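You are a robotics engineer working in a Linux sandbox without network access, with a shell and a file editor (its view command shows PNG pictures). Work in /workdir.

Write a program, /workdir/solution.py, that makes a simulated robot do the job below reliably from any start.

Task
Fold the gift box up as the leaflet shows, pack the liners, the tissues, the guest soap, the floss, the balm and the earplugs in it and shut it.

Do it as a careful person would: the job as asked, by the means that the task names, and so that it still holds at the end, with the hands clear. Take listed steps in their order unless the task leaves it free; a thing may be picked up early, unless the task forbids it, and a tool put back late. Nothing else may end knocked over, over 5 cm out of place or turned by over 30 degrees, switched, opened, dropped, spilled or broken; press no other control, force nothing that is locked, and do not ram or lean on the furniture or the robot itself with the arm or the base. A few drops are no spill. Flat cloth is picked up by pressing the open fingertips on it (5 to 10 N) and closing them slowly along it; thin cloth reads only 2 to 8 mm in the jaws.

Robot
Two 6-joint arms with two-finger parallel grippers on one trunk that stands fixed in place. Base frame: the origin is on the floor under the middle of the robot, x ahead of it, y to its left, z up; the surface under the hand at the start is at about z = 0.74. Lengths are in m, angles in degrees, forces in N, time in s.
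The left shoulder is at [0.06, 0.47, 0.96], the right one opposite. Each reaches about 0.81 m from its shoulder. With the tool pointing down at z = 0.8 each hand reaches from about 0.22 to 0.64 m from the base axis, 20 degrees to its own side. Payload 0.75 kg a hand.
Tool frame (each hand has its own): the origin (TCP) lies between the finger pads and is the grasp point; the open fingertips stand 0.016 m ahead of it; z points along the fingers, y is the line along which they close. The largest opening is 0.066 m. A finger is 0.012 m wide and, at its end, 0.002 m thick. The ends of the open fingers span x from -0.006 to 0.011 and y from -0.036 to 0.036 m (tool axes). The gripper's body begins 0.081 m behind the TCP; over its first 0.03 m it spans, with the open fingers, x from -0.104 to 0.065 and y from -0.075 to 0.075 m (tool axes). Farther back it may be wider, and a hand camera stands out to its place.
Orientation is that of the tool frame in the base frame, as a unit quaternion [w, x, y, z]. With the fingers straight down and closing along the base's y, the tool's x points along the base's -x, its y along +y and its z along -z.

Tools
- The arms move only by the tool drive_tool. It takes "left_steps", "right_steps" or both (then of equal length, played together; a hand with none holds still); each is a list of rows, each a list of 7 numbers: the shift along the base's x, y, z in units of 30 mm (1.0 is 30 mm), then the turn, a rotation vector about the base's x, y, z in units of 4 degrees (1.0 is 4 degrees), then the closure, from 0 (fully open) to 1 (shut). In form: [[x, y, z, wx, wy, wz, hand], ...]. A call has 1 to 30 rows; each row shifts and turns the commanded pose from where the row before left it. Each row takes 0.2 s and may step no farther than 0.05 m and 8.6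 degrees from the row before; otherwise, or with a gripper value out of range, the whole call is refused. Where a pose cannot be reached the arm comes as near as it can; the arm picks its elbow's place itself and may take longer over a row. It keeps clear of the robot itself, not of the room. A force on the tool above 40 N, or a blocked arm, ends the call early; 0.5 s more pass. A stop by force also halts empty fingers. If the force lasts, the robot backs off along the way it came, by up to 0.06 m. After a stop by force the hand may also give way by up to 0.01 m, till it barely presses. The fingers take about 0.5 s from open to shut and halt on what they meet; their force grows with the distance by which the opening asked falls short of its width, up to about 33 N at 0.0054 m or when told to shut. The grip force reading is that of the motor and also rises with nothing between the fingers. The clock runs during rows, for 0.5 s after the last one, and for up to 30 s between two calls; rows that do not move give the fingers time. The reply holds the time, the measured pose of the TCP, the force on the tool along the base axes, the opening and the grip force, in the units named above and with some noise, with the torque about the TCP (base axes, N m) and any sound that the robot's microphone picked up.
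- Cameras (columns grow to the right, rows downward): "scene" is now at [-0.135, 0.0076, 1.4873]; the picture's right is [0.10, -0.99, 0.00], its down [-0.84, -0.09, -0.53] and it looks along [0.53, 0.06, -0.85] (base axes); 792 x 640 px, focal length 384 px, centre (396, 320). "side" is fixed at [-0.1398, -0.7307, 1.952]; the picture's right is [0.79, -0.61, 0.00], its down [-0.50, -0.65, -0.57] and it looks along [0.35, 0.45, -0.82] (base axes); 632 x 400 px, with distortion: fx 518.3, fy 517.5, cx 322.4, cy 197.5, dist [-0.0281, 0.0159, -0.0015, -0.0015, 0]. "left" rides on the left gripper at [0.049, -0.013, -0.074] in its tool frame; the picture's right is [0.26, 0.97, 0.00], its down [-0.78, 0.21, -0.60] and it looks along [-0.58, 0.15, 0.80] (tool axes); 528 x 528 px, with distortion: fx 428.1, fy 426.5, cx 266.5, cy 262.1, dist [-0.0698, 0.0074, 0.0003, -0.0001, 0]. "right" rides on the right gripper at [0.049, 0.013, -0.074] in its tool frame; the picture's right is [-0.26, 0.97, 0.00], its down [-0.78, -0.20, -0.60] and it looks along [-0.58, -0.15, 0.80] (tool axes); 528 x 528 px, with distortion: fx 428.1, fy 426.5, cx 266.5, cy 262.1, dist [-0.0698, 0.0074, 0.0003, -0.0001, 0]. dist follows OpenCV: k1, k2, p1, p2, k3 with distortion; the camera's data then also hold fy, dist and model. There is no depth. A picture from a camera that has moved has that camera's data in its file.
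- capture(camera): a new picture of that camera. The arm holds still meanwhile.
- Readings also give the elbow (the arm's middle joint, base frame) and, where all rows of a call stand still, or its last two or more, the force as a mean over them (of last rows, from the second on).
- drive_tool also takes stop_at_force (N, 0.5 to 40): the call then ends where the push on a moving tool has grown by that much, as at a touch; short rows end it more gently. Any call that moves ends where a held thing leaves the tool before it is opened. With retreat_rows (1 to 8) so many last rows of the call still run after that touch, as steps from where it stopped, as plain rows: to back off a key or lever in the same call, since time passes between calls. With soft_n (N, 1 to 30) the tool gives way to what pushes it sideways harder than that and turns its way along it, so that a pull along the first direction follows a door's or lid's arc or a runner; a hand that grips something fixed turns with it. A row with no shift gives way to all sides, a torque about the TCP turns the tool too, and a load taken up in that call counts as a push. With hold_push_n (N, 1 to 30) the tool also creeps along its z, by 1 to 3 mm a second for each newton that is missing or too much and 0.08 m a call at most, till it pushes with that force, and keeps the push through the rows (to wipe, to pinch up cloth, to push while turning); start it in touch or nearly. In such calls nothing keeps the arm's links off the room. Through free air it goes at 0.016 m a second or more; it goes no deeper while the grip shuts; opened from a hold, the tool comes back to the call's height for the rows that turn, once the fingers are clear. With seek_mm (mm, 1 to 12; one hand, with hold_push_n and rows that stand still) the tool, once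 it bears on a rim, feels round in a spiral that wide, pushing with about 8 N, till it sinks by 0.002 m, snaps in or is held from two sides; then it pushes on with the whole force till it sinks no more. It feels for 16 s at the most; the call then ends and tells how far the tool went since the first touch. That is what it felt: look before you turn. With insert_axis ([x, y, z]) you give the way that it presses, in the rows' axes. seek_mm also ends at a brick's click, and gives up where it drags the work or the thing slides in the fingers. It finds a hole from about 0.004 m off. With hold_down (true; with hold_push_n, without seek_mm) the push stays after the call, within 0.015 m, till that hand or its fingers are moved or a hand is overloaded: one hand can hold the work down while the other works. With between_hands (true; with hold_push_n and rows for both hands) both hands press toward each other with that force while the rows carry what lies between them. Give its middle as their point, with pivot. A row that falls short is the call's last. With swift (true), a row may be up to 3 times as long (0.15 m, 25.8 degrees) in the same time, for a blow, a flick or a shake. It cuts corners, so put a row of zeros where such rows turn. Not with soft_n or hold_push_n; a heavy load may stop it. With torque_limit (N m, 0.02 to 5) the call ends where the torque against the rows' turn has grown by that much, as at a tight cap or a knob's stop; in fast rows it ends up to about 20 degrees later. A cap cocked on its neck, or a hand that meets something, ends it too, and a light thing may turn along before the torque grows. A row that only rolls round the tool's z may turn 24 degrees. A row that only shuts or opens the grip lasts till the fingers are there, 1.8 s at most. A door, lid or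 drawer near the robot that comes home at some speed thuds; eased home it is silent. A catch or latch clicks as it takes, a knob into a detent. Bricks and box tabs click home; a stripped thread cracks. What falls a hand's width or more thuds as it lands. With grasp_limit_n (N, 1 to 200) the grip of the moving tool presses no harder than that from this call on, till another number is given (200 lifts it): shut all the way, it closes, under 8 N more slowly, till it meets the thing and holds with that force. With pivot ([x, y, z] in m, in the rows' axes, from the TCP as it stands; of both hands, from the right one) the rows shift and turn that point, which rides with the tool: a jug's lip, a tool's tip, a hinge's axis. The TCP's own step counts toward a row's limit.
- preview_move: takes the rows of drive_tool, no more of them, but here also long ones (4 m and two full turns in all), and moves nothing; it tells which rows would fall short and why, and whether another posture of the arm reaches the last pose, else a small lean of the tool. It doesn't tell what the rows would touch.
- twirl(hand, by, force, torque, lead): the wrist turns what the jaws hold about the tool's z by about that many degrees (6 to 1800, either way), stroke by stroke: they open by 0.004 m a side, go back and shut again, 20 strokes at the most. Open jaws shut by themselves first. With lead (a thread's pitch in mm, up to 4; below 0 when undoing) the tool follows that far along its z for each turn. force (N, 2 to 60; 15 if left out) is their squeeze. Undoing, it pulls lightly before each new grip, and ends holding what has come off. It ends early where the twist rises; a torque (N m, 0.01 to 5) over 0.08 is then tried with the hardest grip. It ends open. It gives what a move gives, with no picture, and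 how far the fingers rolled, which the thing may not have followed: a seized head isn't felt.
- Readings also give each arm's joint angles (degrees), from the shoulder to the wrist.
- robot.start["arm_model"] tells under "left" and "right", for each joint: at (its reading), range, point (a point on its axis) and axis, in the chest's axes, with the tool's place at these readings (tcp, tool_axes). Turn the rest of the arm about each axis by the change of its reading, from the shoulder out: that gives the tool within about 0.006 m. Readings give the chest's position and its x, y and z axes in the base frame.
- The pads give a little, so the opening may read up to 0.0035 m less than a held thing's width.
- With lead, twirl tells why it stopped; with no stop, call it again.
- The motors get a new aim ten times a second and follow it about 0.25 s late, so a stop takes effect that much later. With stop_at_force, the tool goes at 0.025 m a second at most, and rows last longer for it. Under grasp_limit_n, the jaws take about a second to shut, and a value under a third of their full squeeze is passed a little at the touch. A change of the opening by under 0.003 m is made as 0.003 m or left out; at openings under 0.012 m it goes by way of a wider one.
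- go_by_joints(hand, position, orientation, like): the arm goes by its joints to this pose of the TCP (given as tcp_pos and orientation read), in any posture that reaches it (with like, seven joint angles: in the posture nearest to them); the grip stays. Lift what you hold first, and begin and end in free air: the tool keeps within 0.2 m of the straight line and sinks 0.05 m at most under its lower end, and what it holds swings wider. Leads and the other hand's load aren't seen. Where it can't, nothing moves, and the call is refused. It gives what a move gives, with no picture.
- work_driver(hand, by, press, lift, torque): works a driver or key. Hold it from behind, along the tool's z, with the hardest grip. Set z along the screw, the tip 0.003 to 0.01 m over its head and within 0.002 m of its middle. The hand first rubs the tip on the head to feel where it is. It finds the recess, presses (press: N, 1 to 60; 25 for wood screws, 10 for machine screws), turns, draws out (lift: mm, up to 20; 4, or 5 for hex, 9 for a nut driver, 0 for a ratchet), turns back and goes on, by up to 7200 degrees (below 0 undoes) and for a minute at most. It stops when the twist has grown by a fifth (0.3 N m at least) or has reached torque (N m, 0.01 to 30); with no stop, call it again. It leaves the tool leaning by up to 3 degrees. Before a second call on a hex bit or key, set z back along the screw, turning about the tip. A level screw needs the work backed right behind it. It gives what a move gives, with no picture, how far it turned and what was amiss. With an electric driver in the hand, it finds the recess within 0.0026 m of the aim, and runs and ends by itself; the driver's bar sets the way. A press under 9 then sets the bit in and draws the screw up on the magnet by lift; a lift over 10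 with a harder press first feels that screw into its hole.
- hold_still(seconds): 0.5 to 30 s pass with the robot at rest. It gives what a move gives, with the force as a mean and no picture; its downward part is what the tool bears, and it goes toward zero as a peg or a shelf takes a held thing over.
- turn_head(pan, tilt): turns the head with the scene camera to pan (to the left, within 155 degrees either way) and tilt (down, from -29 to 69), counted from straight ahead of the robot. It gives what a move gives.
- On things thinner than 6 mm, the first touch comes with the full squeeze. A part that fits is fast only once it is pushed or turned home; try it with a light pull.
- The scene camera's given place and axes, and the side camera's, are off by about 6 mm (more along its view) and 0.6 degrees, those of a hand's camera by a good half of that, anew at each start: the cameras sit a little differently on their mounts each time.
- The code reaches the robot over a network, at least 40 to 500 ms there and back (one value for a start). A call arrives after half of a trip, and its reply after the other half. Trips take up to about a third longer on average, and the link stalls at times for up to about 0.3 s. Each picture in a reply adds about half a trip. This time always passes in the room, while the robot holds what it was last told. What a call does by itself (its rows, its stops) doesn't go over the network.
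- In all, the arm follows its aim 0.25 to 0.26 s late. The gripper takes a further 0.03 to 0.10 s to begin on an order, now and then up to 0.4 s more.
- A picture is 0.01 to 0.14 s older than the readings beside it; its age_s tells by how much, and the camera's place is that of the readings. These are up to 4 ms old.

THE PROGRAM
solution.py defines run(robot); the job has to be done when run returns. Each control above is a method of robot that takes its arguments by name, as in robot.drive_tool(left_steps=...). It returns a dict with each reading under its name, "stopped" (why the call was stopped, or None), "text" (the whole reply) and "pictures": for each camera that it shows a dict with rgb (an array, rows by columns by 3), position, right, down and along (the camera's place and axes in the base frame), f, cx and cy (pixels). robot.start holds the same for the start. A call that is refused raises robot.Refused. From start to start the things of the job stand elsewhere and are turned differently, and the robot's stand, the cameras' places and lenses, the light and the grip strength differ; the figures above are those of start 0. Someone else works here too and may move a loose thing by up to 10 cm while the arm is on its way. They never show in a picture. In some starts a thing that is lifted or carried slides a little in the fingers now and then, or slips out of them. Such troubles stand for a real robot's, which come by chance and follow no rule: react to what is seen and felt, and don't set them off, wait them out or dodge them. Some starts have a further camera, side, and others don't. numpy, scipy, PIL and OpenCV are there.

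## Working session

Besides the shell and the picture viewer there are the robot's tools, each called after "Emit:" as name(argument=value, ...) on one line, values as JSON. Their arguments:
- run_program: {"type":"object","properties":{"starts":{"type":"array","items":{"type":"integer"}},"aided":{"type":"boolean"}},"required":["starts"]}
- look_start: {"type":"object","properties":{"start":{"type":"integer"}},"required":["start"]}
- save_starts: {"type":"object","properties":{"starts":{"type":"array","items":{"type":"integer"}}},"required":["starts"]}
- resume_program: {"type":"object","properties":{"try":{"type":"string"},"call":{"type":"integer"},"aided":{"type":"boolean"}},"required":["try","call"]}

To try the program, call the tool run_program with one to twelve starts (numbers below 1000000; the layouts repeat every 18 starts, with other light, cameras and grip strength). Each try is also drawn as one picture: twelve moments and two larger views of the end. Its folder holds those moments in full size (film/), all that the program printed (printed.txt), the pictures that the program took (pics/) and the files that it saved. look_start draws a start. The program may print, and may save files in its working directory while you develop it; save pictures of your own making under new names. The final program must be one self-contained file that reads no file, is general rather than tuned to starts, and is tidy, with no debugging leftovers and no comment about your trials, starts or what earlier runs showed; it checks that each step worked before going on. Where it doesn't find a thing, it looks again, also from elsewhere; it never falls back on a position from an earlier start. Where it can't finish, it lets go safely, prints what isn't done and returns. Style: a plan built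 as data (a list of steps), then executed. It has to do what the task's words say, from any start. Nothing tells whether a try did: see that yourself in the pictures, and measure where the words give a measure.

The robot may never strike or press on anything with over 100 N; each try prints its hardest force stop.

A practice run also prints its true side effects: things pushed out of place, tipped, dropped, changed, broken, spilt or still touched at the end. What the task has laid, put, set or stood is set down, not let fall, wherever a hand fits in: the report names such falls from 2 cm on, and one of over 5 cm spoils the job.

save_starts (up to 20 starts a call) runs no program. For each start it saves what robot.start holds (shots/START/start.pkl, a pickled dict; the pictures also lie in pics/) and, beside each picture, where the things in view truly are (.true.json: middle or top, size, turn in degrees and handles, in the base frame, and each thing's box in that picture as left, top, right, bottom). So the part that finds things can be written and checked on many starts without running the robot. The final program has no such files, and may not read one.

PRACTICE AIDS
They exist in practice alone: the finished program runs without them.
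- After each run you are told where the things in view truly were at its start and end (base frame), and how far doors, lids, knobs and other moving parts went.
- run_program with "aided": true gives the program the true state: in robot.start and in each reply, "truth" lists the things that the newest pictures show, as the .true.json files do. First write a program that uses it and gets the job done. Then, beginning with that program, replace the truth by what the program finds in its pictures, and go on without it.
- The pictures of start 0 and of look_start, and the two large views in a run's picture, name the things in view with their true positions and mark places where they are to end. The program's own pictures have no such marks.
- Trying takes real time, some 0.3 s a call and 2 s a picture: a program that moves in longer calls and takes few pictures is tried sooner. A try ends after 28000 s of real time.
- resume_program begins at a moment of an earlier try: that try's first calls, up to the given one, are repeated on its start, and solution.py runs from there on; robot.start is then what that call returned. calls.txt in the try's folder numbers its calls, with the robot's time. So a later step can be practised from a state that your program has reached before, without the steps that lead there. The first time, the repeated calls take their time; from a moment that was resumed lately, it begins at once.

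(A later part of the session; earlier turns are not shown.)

View /workdir/v/a.png

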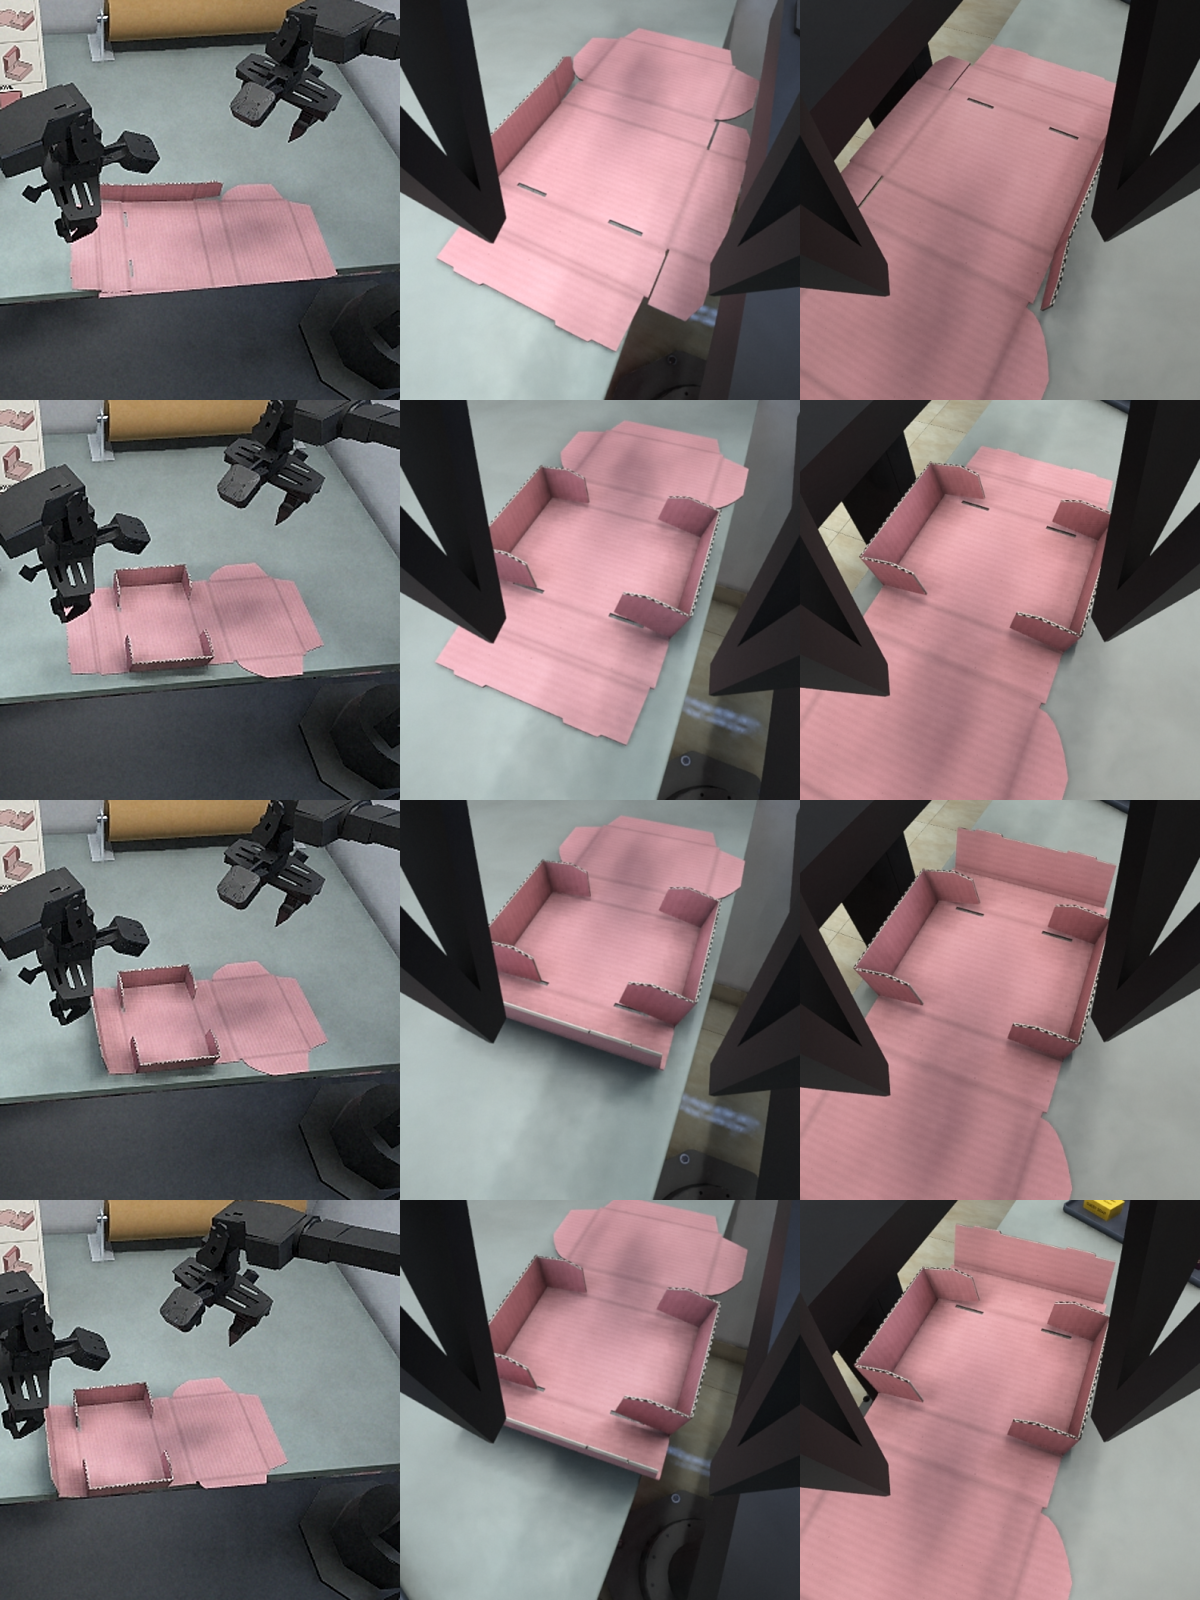

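```bash
cd /workdir; ls; wc -l src/*; cat mk.sh; cat exp.py
```

```text
allv.pkl
cal_003_start13.pkl
cal_003_start16.pkl
cal_003_start6.pkl
dev.py
exp.py
kin.py
lg
lib0.py
mk.sh
off.py
pics
runs
sheet.py
shots
show.py
solution.py
src
src_old
start0
t1.py
t10.py
t11.py
t12.py
t13.py
t14.py
t15.py
t16.py
t2.py
t20.py
t21.py
t22.py
t23.py
t24.py
t25.py
t26.py
t27.py
t28.py
t3.py
t4.py
t5.py
t6.py
t7.py
t8.py
t9.py
v
  108 src/a_geometry.py
  255 src/b_arms.py
  128 src/c_box.py
  196 src/d_sight.py
  106 src/e_hands.py
  242 src/f_ways.py
   49 src/g_goods.py
  314 src/h_job.py
   41 src/i_plan.py
  156 src/x_dev.py
 1595 total
#!/bin/bash
cd /workdir; cat src/[a-w]_*.py src/x_dev.py $1 > solution.py; python3 -c "import solution"
def run(robot):
    dev_run(DevJob(robot))
```

```bash
cd /workdir; cat src/a_geometry.py src/b_arms.py src/c_box.py
```

```text
import itertools
import re
from collections import namedtuple

import cv2
import numpy as np
from scipy.ndimage import gaussian_filter, map_coordinates
from scipy.optimize import least_squares
from scipy.spatial import cKDTree
from scipy.spatial.transform import Rotation

# ---------------------------------------------------------------- geometry

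MM = 1e-3
TABLE = 0.74
UP = np.array([0.0, 0.0, 1.0])
DOWN = np.diag([-1.0, 1.0, -1.0])


class Trouble(Exception):
    """A step did not work and could not be put right."""


def unit(v):
    v = np.asarray(v, float)
    return v / (np.linalg.norm(v, axis=-1, keepdims=True) + 1e-12)


def turn(axis, degrees):
    """Rotation matrix about a unit axis."""
    x, y, z = axis
    c, s = np.cos(np.radians(degrees)), np.sin(np.radians(degrees))
    k = 1 - c
    return np.array([[c + x * x * k, x * y * k - z * s, x * z * k + y * s],
                     [x * y * k + z * s, c + y * y * k, y * z * k - x * s],
                     [x * z * k - y * s, y * z * k + x * s, c + z * z * k]])


def rot_x(degrees):
    return turn((1, 0, 0), degrees)


def rot_y(degrees):
    return turn((0, 1, 0), degrees)


def rot_z(degrees):
    return turn((0, 0, 1), degrees)


def from_vector(degrees):
    size = float(np.linalg.norm(degrees))
    return turn(np.asarray(degrees) / size, size) if size > 1e-12 else np.eye(3)


def to_vector(matrix):
    return Rotation.from_matrix(matrix).as_rotvec(degrees=True)


def wrap(degrees, period=360.0):
    return (degrees + period / 2) % period - period / 2


def span(first, last, step):
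    return np.linspace(first, last, int(np.ceil(abs(last - first) / step)) + 1)


class Pose:
    """A frame: its origin p and its axes, the columns of R."""

    def __init__(self, p=(0, 0, 0), R=None):
        self.p = np.array(p, float)
        self.R = np.eye(3) if R is None else np.array(R, float)

    def __matmul__(self, other):
        return Pose(self.p + self.R @ other.p, self.R @ other.R)

    def __call__(self, points):
        return np.asarray(points, float) @ self.R.T + self.p

    def inverse(self):
        return Pose(-self.R.T @ self.p, self.R.T)

    def shifted(self, by):
        return Pose(self.p + by, self.R)

    def toward(self, other, share):
        swing = to_vector(other.R @ self.R.T)
        return Pose(self.p + share * (other.p - self.p), from_vector(share * swing) @ self.R)

    def gap(self, other):
        """Distance and angle to another frame."""
        return np.linalg.norm(other.p - self.p), np.linalg.norm(to_vector(other.R @ self.R.T))


def about(point, axis, degrees):
    """The motion that turns about a line."""
    R = turn(axis, degrees)
    return Pose(np.asarray(point) - R @ point, R)


def on_table(x, y, yaw):
    return Pose((x, y, TABLE), rot_z(yaw))


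def yaw_of(pose):
    return np.degrees(np.arctan2(pose.R[1, 0], pose.R[0, 0]))


# -------------------------------------------------------------------- arms

UPPER_ARM = np.array([0.0596, 0.0, 0.3])
FOREARM, WRIST_TO_TCP = 0.3, 0.1998
JOINT_RANGE = np.array([[-175, 175], [-104, 70], [2, 178], [-175, 175], [-105, 126], [-175, 175]])
SAG = np.array([0.0, 0.21, 0.09, 1.1, 0.9, 0.0])           # degrees per N m of gravity load
FRICTION = np.array([0.19, 0.38, 0.42, 0.22, 0.28, 0.2])   # dead band in degrees, unloaded
FRICTION_PER_LOAD = np.array([0.0, 0.12, 0.0, 0.0, 0.0, 0.0])
FLEX = np.array([0.0, 0.0, 0.0, 0.25, 0.3, 0.0])           # unread bending, degrees per N m
YIELD = np.array([0.37, 0.22, 0.12, 0.65, 0.5, 1.0])       # degrees per N m that the hand exerts
OPENING = 0.066
FINGERTIP = np.array([2.6, 33.1, 16.5]) * MM               # middle of an open finger's end


class Aim:
    """What a hand is to do: its pose, the gap of its fingers, and the force with which it pushes."""

    def __init__(self, pose, gap, push=(0, 0, 0)):
        self.pose, self.gap, self.push = pose, gap, np.array(push, float)

    def toward(self, other, share):
        return Aim(self.pose.toward(other.pose, share), other.gap, self.push + share * (other.push - self.push))

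    def shifted(self, by):
        return Aim(self.pose.shifted(by), self.gap, self.push)

    def backed(self, distance):
        return self.shifted(-distance * self.pose.R[:, 2])

    def pushing(self, push):
        return Aim(self.pose, self.gap, push)

    def opened(self, gap):
        return Aim(self.pose, gap, self.push)

    def rows_to(self, other, step, swing):
        distance, angle = self.pose.gap(other.pose)
        return max(1, int(np.ceil(max(distance / step, angle / swing, np.linalg.norm(other.push - self.push) / 4) - 1e-6)))


class Arm:
    """One arm's kinematics, the errors of its readings, and what it was last told."""

    def __init__(self, name):
        self.name = name
        self.side = s = 1 if name == 'left' else -1
        self.shoulder = np.array([0.06, 0.47 * s, 0.96])
        axes = [[0.2558 * s, 0.9667, 0], [-0.7755, 0.2052 * s, -0.597], [-0.5771, 0.1526 * s, 0.8023]]
        self.drawn_mount = Pose((0.0485, -0.0129 * s, -0.0741), Rotation.from_matrix(np.transpose(axes)).as_matrix())
        self.errors = np.zeros(17)      # joint offsets; camera turn and shift; base shift and tilt (degrees, mm)
        self.joints = np.zeros(6)       # as last read
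        self.told = Pose()              # the commanded pose, in the robot's own terms
        self.sure = False               # whether that pose is known exactly
        self.aim = Aim(Pose(), OPENING)
        self.meant = np.zeros(6)        # joint angles that the last command was to bring about
        self.drift = np.zeros(6)        # the way each joint last moved
        self.gap = OPENING
        self.force = np.zeros(3)

    def chain(self, q):
        """Points on the joints' axes, the axes, and the tool's pose."""
        s = self.side
        R = rot_z(-s * q[0])
        axes = [np.array([0, 0, -s]), R[:, 1], R[:, 1]]
        R = R @ rot_y(q[1])
        elbow = self.shoulder + R @ UPPER_ARM
        R = R @ rot_y(q[2])
        wrist = elbow + FOREARM * R[:, 2]
        axes.append(-s * R[:, 2])
        R = R @ rot_z(-s * q[3])
        axes.append(R[:, 1])
        R = R @ rot_y(q[4]) @ rot_z(-s * q[5])
        axes.append(-s * R[:, 2])
        points = np.array([self.shoulder, self.shoulder, elbow, wrist, wrist, wrist])
        return points, np.array(axes), Pose(wrist + WRIST_TO_TCP * R[:, 2], R)

    def forward(self, q):
        return self.chain(q)[2]

    def inverse(self, pose):
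        """Elbow-up joint angles for a pose; a pose out of reach gives the stretched arm."""
        s = self.side
        w = pose.p - WRIST_TO_TCP * pose.R[:, 2] - self.shoulder
        a, b = np.linalg.norm(UPPER_ARM), FOREARM
        d = min(np.linalg.norm(w), a + b - 1e-6)
        heading = np.degrees(np.arctan2(w[1], w[0]))
        upper = np.arctan2(np.hypot(w[0], w[1]), w[2]) - np.arccos((a * a + d * d - b * b) / (2 * a * d))
        fore = np.degrees(upper + np.pi - np.arccos((a * a + b * b - d * d) / (2 * a * b)))
        lift = np.degrees(upper - np.arctan2(UPPER_ARM[0], UPPER_ARM[2]))
        M = (rot_z(heading) @ rot_y(fore)).T @ pose.R
        roll = np.degrees(np.arctan2(M[1, 2], M[0, 2]))
        bend = np.degrees(np.arccos(np.clip(M[2, 2], -1, 1)))
        spin = np.degrees(np.arctan2(M[2, 1], -M[2, 0]))
        return np.array([-s * heading, lift, fore - lift, -s * roll, bend, -s * spin])

    def slack(self, pose):
        """How much farther the arm could stretch at this pose."""
        wrist = pose.p - WRIST_TO_TCP * pose.R[:, 2]
        return np.linalg.norm(UPPER_ARM) + FOREARM - np.linalg.norm(wrist - self.shoulder)

    def loads(self, q):
        """Gravity's torque on each joint."""
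        points, axes, tool = self.chain(q)
        shoulder, elbow, wrist = points[1], points[2], points[3]
        places = np.array([0.3 * shoulder + 0.7 * elbow, 0.65 * elbow + 0.35 * wrist, 0.15 * elbow + 0.85 * wrist,
                           wrist + 0.05 * tool.R[:, 2], wrist + 0.115 * tool.R[:, 2]])
        weights = 9.81 * np.array([0.79, 0.32, 0.41, 0.115, 0.55])
        torques = np.zeros(6)
        for j in range(1, 6):
            lever = weights[j - 1:] @ (places[j - 1:] - points[j])
            torques[j] = axes[j][1] * lever[0] - axes[j][0] * lever[1]
        return torques

    def true_pose(self, q, errors=None):
        errors = self.errors if errors is None else errors
        return self.base(errors) @ self.forward(q + errors[:6] + FLEX * self.loads(q))

    def base(self, errors):
        return Pose(self.shoulder + errors[12:15] * MM, from_vector([*errors[15:], 0])) @ Pose(-self.shoulder)

    def mount(self, errors=None):
        errors = self.errors if errors is None else errors
        return Pose(self.drawn_mount.p + errors[9:12] * MM, from_vector(errors[6:9]) @ self.drawn_mount.R)

    def joints_for(self, pose):
        """The readings at which the tool truly has this pose."""
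        q = self.inverse(self.base(self.errors).inverse() @ pose)
        return q - self.errors[:6] - FLEX * self.loads(q)

    def reaches(self, pose, margin=2.0):
        q = self.joints_for(pose)
        inside = np.all(q > JOINT_RANGE[:, 0] + margin) and np.all(q < JOINT_RANGE[:, 1] - margin)
        return bool(inside and self.slack(pose) > 0.004 and q[2] > 20 and q[4] > 5)

    def follows(self, aims):
        """Whether the arm can go through these aims without turning its wrist over."""
        rolls = [self.joints_for(aim.pose)[5] for aim in aims]
        return all(self.reaches(aim.pose) for aim in aims) and np.abs(np.diff(rolls)).max(initial=0) < 90

    @property
    def pose(self):
        return self.true_pose(self.joints)

    def command_for(self, aim):
        """The command that brings an aim about against sag, friction and the arm's give."""
        q = self.joints_for(aim.pose)
        moves = np.abs(q - self.meant) > 0.03
        self.drift = np.where(moves, np.sign(q - self.meant), self.drift)
        self.meant = np.where(moves, q, self.meant)
        load = self.loads(q)
        points, axes, tool = self.chain(q)
        effort = np.cross(axes, tool(FINGERTIP * [1, 0, 1]) - points) @ aim.push
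        return self.forward(q + self.drift * (FRICTION + FRICTION_PER_LOAD * np.abs(load)) - SAG * load + YIELD * effort)

    def way_to(self, aim, height):
        """A way through free air to a place over an aim, with the TCP no lower than a height."""
        start, end = [Aim(Pose([*a.pose.p[:2], max(a.pose.p[2], height)], a.pose.R), a.gap) for a in (self.aim, aim)]
        first, last = self.joints_for(start.pose), self.joints_for(end.pose)
        shares = np.linspace(0, 1, int(start.pose.gap(end.pose)[1] > 60) * 3 + 2)[1:-1]
        between = [Aim(Pose(start.toward(end, share).pose.p, self.true_pose(first + share * (last - first)).R), end.gap) for share in shares]
        return [start] * int(start.pose.p[2] > self.aim.pose.p[2] + MM) + between + [end]

    def read(self, reply):
        w, x, y, z = reply[self.name + '_orientation']
        pose = Pose(reply[self.name + '_tcp_pos'], Rotation.from_quat([x, y, z, w]).as_matrix())
        self.joints = self.refined(np.delete(np.array(reply[self.name + '_joint angles'], float), 2), pose)
        self.gap = reply[self.name + '_finger_gap']
        self.force = np.array(reply[self.name + '_wrist_force'], float)

    def refined(self, q, pose):
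        """Joint angles near q that give the tool's reading, which has more digits than theirs."""
        for _ in range(2):
            points, axes, tool = self.chain(q)
            jacobian = np.vstack([np.cross(axes, tool.p - points).T * np.pi / 180 / MM, axes.T * 2])
            miss = np.r_[(pose.p - tool.p) / MM, to_vector(pose.R @ tool.R.T) * 2]
            q = q + np.linalg.solve(jacobian.T @ jacobian + 0.01 * np.eye(6), jacobian.T @ miss)
        return q


class Body:
    """Moves both arms through true poses."""

    def __init__(self, robot):
        self.robot = robot
        self.arms = {name: Arm(name) for name in ('left', 'right')}
        self.left, self.right = self.arms['left'], self.arms['right']
        self.reply, self.stops, self.clicks = None, [], 0
        self.take(robot.start)

    def take(self, reply):
        self.reply = reply
        self.clicks += reply.get('text', '').count('click')
        for arm in self.arms.values():
            arm.read(reply)
        return reply

    def send_to(self, arm, pose):
        """A move by the joints, after which the commanded pose is known exactly."""
        x, y, z, w = Rotation.from_matrix(pose.R).as_quat()
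        self.take(self.robot.go_by_joints(hand=arm.name, position=[float(v) for v in pose.p],
                                          orientation=[float(v) for v in (w, x, y, z)]))
        arm.told, arm.sure = pose, True
        self.start_afresh(arm)

    @staticmethod
    def start_afresh(arm):
        arm.aim, arm.meant, arm.drift = Aim(arm.pose, arm.aim.gap), arm.joints.copy(), np.zeros(6)

    def move(self, ways, step=0.03, swing=6.5, **options):
        """Takes the hands through their aims side by side. An aim may be given as (aim, step) for its own pace."""
        stages, last = [], {arm: arm.aim for arm in ways}
        for i in range(max(len(way) for way in ways.values())):
            legs = {}
            for arm, way in ways.items():
                aim = way[i] if i < len(way) else last[arm]
                legs[arm] = (last[arm], *(aim if isinstance(aim, tuple) else (aim, step)))
            count = max(start.rows_to(end, pace, swing) for start, end, pace in legs.values())
            stages += [{arm: start.toward(end, k / count) for arm, (start, end, _) in legs.items()} for k in range(1, count + 1)]
            last = stages[-1]
        for _ in range(4):
            stages = self.play(stages, options)
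            if not stages:
                return
        raise Trouble('the card keeps slipping from the fingers')

    def play(self, stages, options):
        """Drives through the stages. Gives those that are left where the fingers merely lost touch with something."""
        rows, owners = {arm: [] for arm in stages[0]}, []
        for i, stage in enumerate(stages):
            owners += [i] * self.add_rows(rows, stage)
        for begin in range(0, len(owners), 30):
            reply = self.take(self.robot.drive_tool(**{arm.name + '_steps': rows[arm][begin:begin + 30] for arm in rows}, **options))
            why = reply['stopped'] or next((line for line in reply['text'].splitlines() if 'out of reach' in line), None)
            if why:
                self.stops.append(why)
                for arm in rows:
                    arm.told, arm.sure = arm.forward(arm.joints), False
                row = re.search(r'row (\d+)', why)
                if not row or 'left the tool' not in why:
                    raise Trouble('an arm was stopped: ' + why)
                return stages[owners[min(begin + int(row.group(1)) - 1, len(owners) - 1)]:]
        return []

    @staticmethod
    def add_rows(rows, aims):
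        commands = {arm: arm.command_for(aim) for arm, aim in aims.items()}
        count = max(int(max(np.divide(arm.told.gap(command), (0.048, 8.4)))) + 1 for arm, command in commands.items())
        for arm, command in commands.items():
            shift = (command.p - arm.told.p) / 0.03 / count
            swing = to_vector(command.R @ arm.told.R.T) / 4 / count
            closure = np.clip(1 - aims[arm].gap / OPENING, 0, 1)
            rows[arm] += [[float(v) for v in (*shift, *swing, closure)]] * count
            arm.told, arm.aim = command, aims[arm]
        return count

# ----------------------------------------------------------------- the box
# Box frame: origin on the table under the floor's middle, y toward the front wall, z up.
# Side +1 is the one at +x. Outlines are those of the flat blank, in mm.

CARD = 3 * MM
HALF_WIDTH, HALF_DEPTH, HEIGHT = 101.5 * MM, 76.5 * MM, 51 * MM


def mirrored(half):
    return half + [(-x, y) for x, y in half[::-1]]


def make_panels():
    """Each panel's parent, a point on its crease, the crease's axis, and its outline."""
    panels = {
        'floor': (None, (0, 0), (1, 0), mirrored([(101.5, -76.5), (101.5, 76.5)])),
        'front': ('floor', (0, 76.5), (1, 0), mirrored([(103, 76.5), (103, 126.8)])),
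        'rim': ('front', (0, 126.8), (1, 0), mirrored([(99, 126.8), (99, 133.3)])),
        'inner': ('rim', (0, 133.3), (1, 0), mirrored([(99, 133.3), (96.1, 182.3), (73.5, 182.3), (72, 185.3),
                                                       (40, 185.3), (38.5, 182.3)])),
        'back': ('floor', (0, -76.5), (-1, 0), mirrored([(102.5, -127), (102.5, -76.5)])),
        'lid': ('back', (0, -127), (-1, 0), mirrored([(98, -270.5), (98, -127)])),
        'flap': ('lid', (0, -270.5), (-1, 0), mirrored([(80.8, -312.3), (93, -270.5)])),
    }
    for s, sign in ((1, '+'), (-1, '-')):
        def half(outline):
            return [(s * x, y) for x, y in outline][::s]
        panels['side' + sign] = ('floor', (s * 101.5, 0), (0, -s), half([(101.5, -73.5), (152, -73.5), (152, 73.5), (101.5, 73.5)]))
        panels['front ear' + sign] = ('side' + sign, (0, 73.5), (1, 0),
                                      half([(105, 73.5), (150.1, 73.5), (150.1, 113.7), (140, 133.8), (105, 133.8)]))
        panels['back ear' + sign] = ('side' + sign, (0, -73.5), (-1, 0),
                                     half([(105, -131), (140, -131), (150.1, -111), (150.1, -73.5), (105, -73.5)]))
        panels['wing' + sign] = ('lid', (s * 98, 0), (0, -s), half([(98, -263), (139.5, -247.2), (139.5, -180), (131.5, -162.5),
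                                                                    (122, -147), (112, -137.3), (98, -131.5)]))
    return {name: (parent, np.array([*point, 0]) * MM + UP * CARD / 2, np.array([*axis, 0.0]),
                   np.c_[np.array(outline) * MM, np.full(len(outline), CARD / 2)])
            for name, (parent, point, axis, outline) in panels.items()}


PANELS = make_panels()
SLOTS = [np.array([(37.7, 68.3), (37.7, 72.8), (74.4, 72.8), (74.4, 68.3)])[::s] * [s * MM, MM] for s in (1, -1)]


class Box:
    """Where the box lies and how far each crease is folded."""

    def __init__(self, pose, folds=None):
        self.pose = pose
        self.folds = {name: 0.0 for name in PANELS}
        self.folds.update(folds or {})

    def changed(self, folds):
        return Box(self.pose, {**self.folds, **folds})

    def frames(self):
        """For each panel, the motion from the flat blank's coordinates to the base frame."""
        frames = {}
        for name, (parent, point, axis, _) in PANELS.items():
            frames[name] = frames[parent] @ about(point, axis, self.folds[name]) if parent else self.pose
        return frames

    def raised_points(self):
        points = np.vstack([frame(PANEL_POINTS[name]) for name, frame in self.frames().items()])
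        return points[points[:, 2] > TABLE + 8 * MM]


def panel_points(outline, pitch=8 * MM):
    """Points all over a panel."""
    low, high = outline.min(0), outline.max(0)
    grid = np.stack(np.meshgrid(span(low[0], high[0], pitch), span(low[1], high[1], pitch), low[2]), -1).reshape(-1, 3)
    contour = (outline[:, :2] / MM).astype(np.float32)
    return grid[[cv2.pointPolygonTest(contour, tuple(point[:2] / MM), True) > -1 for point in grid]]


PANEL_POINTS = {name: panel_points(panel[3]) for name, panel in PANELS.items()}


def flat_mask(resolution, margin=0.04):
    """The flat blank as a picture from above, and the box coordinates of its first pixel."""
    corner = np.array([-0.152, -0.313]) - margin
    size = np.ceil((np.array([0.304, 0.499]) + 2 * margin) / resolution).astype(int)
    mask = np.zeros(size[::-1], np.uint8)
    for _, _, _, outline in PANELS.values():
        cv2.fillPoly(mask, [np.round((outline[:, :2] - corner) / resolution * 16).astype(np.int32)], 1, shift=4)
    return mask, corner


def flat_edges():
    """Points along the flat blank's cut edges, with their outward normals."""
    mask, corner = flat_mask(0.5 * MM)
    points, normals = [], []
    for outline in [panel[3][:, :2] for panel in PANELS.values()] + SLOTS:
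        for a, b in zip(outline, np.roll(outline, -1, 0)):
            length = np.linalg.norm(b - a)
            normal = unit([b[1] - a[1], a[0] - b[0]])
            for along in np.arange(3 * MM, length - 2.9 * MM, 5 * MM):
                point = a + unit(b - a) * along
                column, row = np.round((point + 5 * MM * normal - corner) / (0.5 * MM)).astype(int)
                if not mask[row, column] or any(outline is slot for slot in SLOTS):
                    points.append([*point, CARD])
                    normals.append([*normal, 0])
    return np.array(points), np.array(normals)


FLAT_EDGES = flat_edges()



class Crease:
    """A place on a panel's crease, and the arcs that the panel sweeps about it."""

    def __init__(self, box, name, along=0.0):
        parent, point, axis, _ = PANELS[name]
        frame = box.frames()[parent]
        self.origin = frame(point + np.abs(axis) * along)
        self.axis, self.inward = frame.R @ axis, frame.R[:, 2]
        self.out = np.cross(self.inward, self.axis)

    def radial(self, angle):
        return turn(self.axis, angle) @ self.out

    def tangent(self, angle):
        return turn(self.axis, angle) @ self.inward

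    def outside(self, angle, radius):
        """A point on the panel's outer face."""
        return self.origin + radius * self.radial(angle) - CARD / 2 * self.tangent(angle)
```

```bash
cd /workdir; cat src/d_sight.py src/e_hands.py
```

```text
# ------------------------------------------------------------------- sight

class Picture:
    """A camera's picture with its lens and its pose."""

    def __init__(self, data):
        self.rgb = np.asarray(data['rgb'])[..., :3].astype(np.float32)
        self.height, self.width = self.rgb.shape[:2]
        self.focal = np.array([data['f'], data.get('fy', data['f'])], float)
        self.centre = np.array([data['cx'], data['cy']], float)
        self.dist = np.array(data.get('dist', np.zeros(5)), float)
        axes = np.transpose([data['right'], data['down'], data['along']])
        self.given = self.pose = Pose(data['position'], Rotation.from_matrix(axes).as_matrix())
        self.arm = self.joints = None
        soft = gaussian_filter(self.rgb, (0.6, 0.6, 0))
        self.bright = soft.max(2)
        self.red = 300 * (soft[..., 0] - soft[..., 1]) / (soft.sum(2) + 60)

    def project(self, points, pose=None):
        pose = pose or self.pose
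        q = (np.asarray(points) - pose.p) @ pose.R
        depth = np.maximum(q[..., 2], 1e-3)
        x, y = np.clip(q[..., 0] / depth, -1.6, 1.6), np.clip(q[..., 1] / depth, -1.6, 1.6)
        k1, k2, p1, p2, k3 = self.dist
        r2 = x * x + y * y
        scale = 1 + r2 * (k1 + r2 * (k2 + r2 * k3))
        bent = np.stack([x * scale + 2 * p1 * x * y + p2 * (r2 + 2 * x * x),
                         y * scale + p1 * (r2 + 2 * y * y) + 2 * p2 * x * y], -1)
        return bent * self.focal + self.centre

    def on_plane(self, pixels, height):
        """Where the pixels' rays meet a level plane."""
        matrix = np.array([[self.focal[0], 0, self.centre[0]], [0, self.focal[1], self.centre[1]], [0, 0, 1]])
        flat = cv2.undistortPoints(np.asarray(pixels, float).reshape(-1, 1, 2), matrix, self.dist).reshape(-1, 2)
        rays = np.c_[flat, np.ones(len(flat))] @ self.pose.R.T
        return self.pose.p + rays * ((height - self.pose.p[2]) / np.minimum(rays[:, 2:], -1e-3))

    def shows(self, pixels, margin=3):
        return np.all((pixels > margin) & (pixels < [self.width - 1 - margin, self.height - 1 - margin]), -1)

    def card_masks(self):
        """Pixels of the card's colour, and dark ones (the robot), behind which anything may be."""
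        level = np.percentile(self.bright, 85)
        dark = cv2.morphologyEx((self.bright < 0.42 * level).astype(np.uint8), cv2.MORPH_OPEN, np.ones((5, 5)))
        red, green, blue = np.moveaxis(gaussian_filter(self.rgb, (1, 1, 0)), 2, 0)
        card = (self.red > 9) & (blue - green > -0.55 * (red - green)) & (dark == 0)
        return card, dark > 0


def sample(image, pixels, order=1):
    return map_coordinates(image, [pixels[..., 1], pixels[..., 0]], order=order, mode='nearest')


def find_steps(image, pixels, normals, reach, blind=None):
    """The steepest fall of an image along each normal: where it is and how steep."""
    offsets = np.arange(-reach - 1, reach + 1.01, 0.25)
    probes = pixels[:, None] + normals[:, None] * offsets[None, :, None]
    values = sample(image, probes)
    fall = values[:, :-4] - values[:, 4:]
    if blind is not None:
        fall = fall * (sample(blind, probes[:, 2:-2], 0) == 0)
    best, peak = fall.argmax(1), fall.max(1)
    near = np.abs(np.arange(fall.shape[1]) - best[:, None]) < 8
    weight = np.clip(fall - 0.6 * peak[:, None], 0, None) * near
    shift = weight @ offsets[2:-2] / (weight.sum(1) + 1e-9)
    return pixels + normals * shift[:, None], peak


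def search_blank(picture):
    """The flat blank's pose by trying its outline at every turn and place on the table, and the match."""
    cell = 4 * MM
    xs, ys = np.arange(-0.15, 1.0, cell), np.arange(-0.95, 0.7, cell)
    grid = np.stack([*np.meshgrid(xs, ys), np.full((len(ys), len(xs)), TABLE)], -1)
    pixels = picture.project(grid)
    card, dark = picture.card_masks()
    evidence = sample(np.where(card, 1.0, np.where(dark, 0.0, -1.0)), pixels) * picture.shows(pixels)
    mask, corner = flat_mask(cell, 0.025)
    shape = mask - 0.5 * (cv2.dilate(mask, np.ones((11, 11), np.uint8)) - mask)
    half, best = 92, (-np.inf, None)
    for yaw in np.arange(-180, 180, 3.0):
        R = rot_z(yaw)[:2, :2]
        template = cv2.warpAffine(shape.astype(np.float32), np.c_[R, R @ corner / cell + half], (2 * half + 1,) * 2)
        scores = cv2.matchTemplate(evidence.astype(np.float32), template, cv2.TM_CCORR)
        _, score, _, (column, row) = cv2.minMaxLoc(scores)
        if score > best[0]:
            best = (score, on_table(xs[column + half], ys[row + half], yaw))
    return best[1], best[0] / mask.sum()


def match_flat(picture, blank, reaches):
    """Fits the picture's pose to the flat blank's edges. Gives the matches and their typical miss in pixels."""
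    points, normals = FLAT_EDGES
    start = blank.inverse() @ picture.pose
    blind = cv2.dilate(picture.card_masks()[1].astype(np.uint8), np.ones((7, 7), np.uint8))
    change = np.zeros(6)

    def camera(v):
        return Pose(start.p + v[3:] * MM, from_vector(v[:3]) @ start.R)

    for reach in reaches:
        pixels = picture.project(points, camera(change))
        across = unit(picture.project(points + 1e-4 * normals, camera(change)) - pixels)
        found, peak = find_steps(picture.red, pixels, across, reach, blind)
        good = picture.shows(pixels, 5) & (peak > 3.5)
        if good.sum() < 25:
            return None, np.inf
        matches = points[good], found[good], across[good]

        def misses(v):
            return np.r_[edge_misses(picture, camera(v), matches), v[:3] * reach * 0.04, v[3:] * reach * 0.012]

        change = least_squares(misses, change, loss='cauchy', f_scale=max(0.3, reach / 5), max_nfev=15).x
    picture.pose = blank @ camera(change)
    return matches, np.median(np.abs(edge_misses(picture, camera(change), matches)))


def edge_misses(picture, camera, matches):
    points, found, across = matches
    return np.sum((picture.project(points, camera) - found) * across, 1)


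def finger_edges():
    """Points on the open fingers' outline as a hand's camera sees it, with the outline's direction."""
    points, directions = [], []
    for s in (1, -1):
        far, near = np.array([-2.16, s * 33.14, 16.6]), np.array([7.36, s * 33.1, 16.4])
        outer = np.array([7.36, s * 36.96, 16.4])
        far_edge, outer_edge = np.array([-0.371, s * 0.105, -1]), np.array([0.201, s * 0.433, -1])
        points += [far + far_edge * t for t in np.linspace(3, 30, 10)]
        points += [far + (near - far) * t for t in np.linspace(0.15, 0.85, 8)]
        points += [outer + outer_edge * t for t in np.linspace(3, 14, 8)]
        directions += [s * far_edge] * 10 + [s * (far - near)] * 8 + [-s * outer_edge] * 8
    return np.array(points) * MM, unit(directions) * MM


def match_fingers(arm, pictures):
    """Finds the open fingers, the only thing that is dark in all of a hand's pictures."""
    picture, brightest = pictures[0], np.max([p.bright for p in pictures], 0)
    points, directions = finger_edges()
    darkness = -np.minimum(brightest, 0.6 * np.percentile(brightest, 70))
    errors = arm.errors.copy()

    def outline(errors):
        pixels = picture.project(points, arm.mount(errors))
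        along = unit(picture.project(points + 0.1 * directions, arm.mount(errors)) - pixels)
        return pixels, np.c_[-along[:, 1], along[:, 0]]

    shifts = np.stack(np.meshgrid(*[np.arange(-12, 12.1, 1.0)] * 3), -1).reshape(-1, 3)
    errors[9:12] = 0
    across = outline(errors)[1]
    tried = picture.project(points[None] - shifts[:, None] * MM, arm.mount(errors))
    errors[9:12] = shifts[np.argmax((sample(darkness, tried - 4 * across) - sample(darkness, tried + 4 * across)).sum(1))]
    for reach in (7, 4, 3):
        pixels, across = outline(errors)
        found, peak = find_steps(darkness, pixels, across, reach)
        good = picture.shows(pixels) & (peak > 10)
        matches = points[good], found[good], across[good]

        def misses(shift):
            return np.r_[edge_misses(picture, arm.mount(np.r_[errors[:9], shift]), matches), 0.05 * shift]

        errors[9:12] = least_squares(misses, errors[9:12], loss='cauchy', f_scale=max(0.5, reach / 4)).x
    return matches


ERROR_SPREAD = np.array([1.2, 0.7, 0.8, 3.5, 2.0, 2.5, 0.25, 0.25, 0.25, 4.0, 4.0, 4.0, 3.0, 3.0, 2.0, 0.3, 0.3])


def calibrate(arms, views, blank, fingers):
    """Fits the arms' errors and the blank's pose to all matched hand pictures. Gives that pose."""
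    first = np.array([blank.p[0] / MM, blank.p[1] / MM, yaw_of(blank)])
    bent = [picture.joints + FLEX * picture.arm.loads(picture.joints) for picture, _ in views]

    def view_misses(x):
        back = on_table(x[0] * MM, x[1] * MM, x[2]).inverse()
        errors = dict(zip(arms, x[3:].reshape(len(arms), -1)))
        ends = {arm: (back @ arm.base(errors[arm]), arm.mount(errors[arm])) for arm in arms}
        for (picture, matches), q in zip(views, bent):
            base, mount = ends[picture.arm]
            yield edge_misses(picture, base @ picture.arm.forward(q + errors[picture.arm][:6]) @ mount, matches)

    def misses(x):
        parts = [miss * min(1.0, np.sqrt(40 / len(miss))) for miss in view_misses(x)] + [(x[:3] - first) / [30, 30, 6]]
        for arm, errors in zip(arms, x[3:].reshape(len(arms), -1)):
            parts.append(errors / ERROR_SPREAD)
            if arm in fingers:
                picture, matches = fingers[arm]
                parts.append(0.7 * edge_misses(picture, arm.mount(errors), matches))
        return np.concatenate(parts)

    x = least_squares(misses, np.r_[first, np.concatenate([arm.errors for arm in arms])], loss='soft_l1', max_nfev=20).x
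    for arm, errors in zip(arms, x[3:].reshape(len(arms), -1)):
        arm.errors = errors
    return on_table(x[0] * MM, x[1] * MM, x[2])


# ------------------------------------------------------------ hand postures

TIP_WIDTH, TIP_THICKNESS = 9.6 * MM, 2 * MM


def hand_axes(closing, lean=(0, 0, 0)):
    """Tool axes: closing along a level direction, the wrist leaning by a level vector of so many degrees."""
    closing = unit(closing)
    upright = np.array([np.cross(closing, -UP), closing, -UP]).T
    return from_vector(np.cross(UP, lean)) @ upright


def fingertip_at(point, R, finger=0, gap=0.0, push=(0, 0, 0), flank=0):
    """The aim that has a finger's end over a point, its lowest corner level with it.

    finger is +1 or -1 along the tool's y, flank likewise along its x; 0 means the middle."""
    middle = R @ [FINGERTIP[0] + flank * TIP_WIDTH / 2, finger * gap / 2, FINGERTIP[2]]
    drop = (abs(R[2, 0]) + flank * R[2, 0]) * TIP_WIDTH / 2 + max(0.0, -R[2, 1] * finger if finger else abs(R[2, 1])) * TIP_THICKNESS
    return Aim(Pose(np.asarray(point) - middle + UP * drop, R), gap, push)


def reaching_axes(arm, point, least=0.0, swing=0.0, flip=1, closing=None):
    """Tool axes that lean toward the arm's shoulder, or so many degrees beside it, just enough to reach a point."""
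    inward = rot_z(swing) @ unit((arm.shoulder - point) * [1, 1, 0])
    for lean in np.arange(least, 50.0, 1.5):
        R = hand_axes(flip * (np.cross(inward, UP) if closing is None else closing), inward * lean)
        pose = fingertip_at(point, R).pose
        if arm.slack(pose) > 0.02 and arm.joints_for(pose)[1] < JOINT_RANGE[1, 1] - 3:
            break
    return R


# The gripper's rail, depth camera, hand camera and wrist, as ranges along the tool's axes.
GRIPPER = np.array([[[-25, 25], [-75, 75], [-111, -81]], [[-104, 0], [-25, 25], [-140, -81]],
                    [[0, 65], [-30, 30], [-110, -62]], [[-35, 35], [-45, 45], [-230, -111]]]) * MM
GRIPPER_POINTS = np.vstack([np.stack(np.meshgrid(*[span(*extent, 0.015) for extent in part]), -1).reshape(-1, 3) for part in GRIPPER])
DECK_FRONT, DECK_TOP = 0.18, 0.833


def hand_points(aim):
    """Points all over a gripper and its fingers."""
    fingers = [[x, s * (aim.gap / 2 + y), FINGERTIP[2] - h] for h in np.arange(0, 0.098, 0.008) for s in (1, -1)
               for x in (max(-0.002 - 0.371 * h, -0.018), min(0.0074 + 0.2 * h, 0.018)) for y in (0, TIP_THICKNESS + 0.43 * h)]
    return aim.pose(np.vstack([GRIPPER_POINTS, fingers]))


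def deck_clearance(points):
    return np.hypot(np.maximum(points[:, 0] - DECK_FRONT, 0), np.maximum(points[:, 2] - DECK_TOP, 0)).min()


def aim_of(leg):
    return leg[0] if isinstance(leg, tuple) else leg


def holding_aim(arm, spots, other_way, card):
    """Of the ways to press with both fingertips on one of the spots, each given with the widest gap
    that it allows, one that keeps clear of the other hand and the raised card."""
    other = cKDTree(np.vstack([hand_points(aim_of(leg)) for leg in other_way]))
    card = cKDTree(card) if len(card) else other
    best = (-np.inf, None)
    for rank, (spot, gap) in enumerate(spots):
        for swing, flip, least in itertools.product((0, -15, 15, -30, 30, -50, 50), (1, -1), (12, 24, 36)):
            aim = fingertip_at(spot, reaching_axes(arm, spot, least, swing, flip), gap=gap)
            if not arm.follows([aim, aim.shifted(UP * 0.09)]):
                continue
            points = hand_points(aim)
            room = min(other.query(points, distance_upper_bound=0.04)[0].min() / 0.035,
                       card.query(np.vstack([points, points + UP * 0.03]), distance_upper_bound=0.02)[0].min() / 0.013,
                       deck_clearance(points) / 0.015, (points[:len(GRIPPER_POINTS), 2].min() - TABLE) / 0.025, 1.0)
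            score = room - 0.03 * rank - 0.0005 * abs(swing) - 0.02 * (flip < 0) - 0.001 * least
            if score > best[0]:
                best = (score, aim)
    if best[0] < 0:
        raise Trouble('the box cannot be held where it lies')
    return best[1]


def viewing_aim(arm, target, heading, distance, slant=28):
    """The aim at which a hand's camera sees a point just past the open fingertips, as steeply as the arm's reach allows."""
    level = rot_z(heading) @ [1, 0, 0]
    right = np.cross(UP, level)
    for slant in np.arange(slant, 75, 2.0):
        along = turn(right, -slant) @ -UP
        camera = Pose(target - distance * (turn(right, -9) @ along), np.array([right, np.cross(along, right), along]).T)
        pose = camera @ arm.mount().inverse()
        if arm.slack(pose) > 0.015 and arm.reaches(pose):
            break
    return Aim(pose, OPENING)


def survey_aims(arm, blank, pictures, count=7):
    """Well-spread postures from which a hand's camera sees the flat blank, till there are pictures enough."""
    chance = np.random.default_rng(1)
    for _ in range(20000):
        R = from_vector(np.r_[chance.uniform(-40, 40, 2), 0]) @ rot_z(chance.uniform(-90, 90) - arm.side * 30) @ DOWN
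        camera = Pose(R=R) @ arm.mount()
        target = blank([chance.uniform(-0.07, 0.07), chance.uniform(0.05, 0.13), 0])
        aim = Aim(Pose(target - camera.R[:, 2] * (chance.uniform(0.2, 0.33) if len(pictures) > 1 else 0.34) - camera.p, R), OPENING)
        tcp, wrist, q = aim.pose.p, aim.backed(WRIST_TO_TCP).pose.p, arm.inverse(aim.pose)
        easy = q[2] > 35 and abs(q[3]) < 70 and 25 < q[4] < 112 and abs(q[5]) < 130
        free = tcp[2] > TABLE + 0.09 and 0.28 < tcp[0] < 0.47 and 0.27 < wrist[0] < 0.5
        if camera.R[2, 2] < -0.65 and easy and free and arm.reaches(aim.pose) and deck_clearance(hand_points(aim)) > 0.035:
            yield aim
        if len(pictures) >= count:
            return
```

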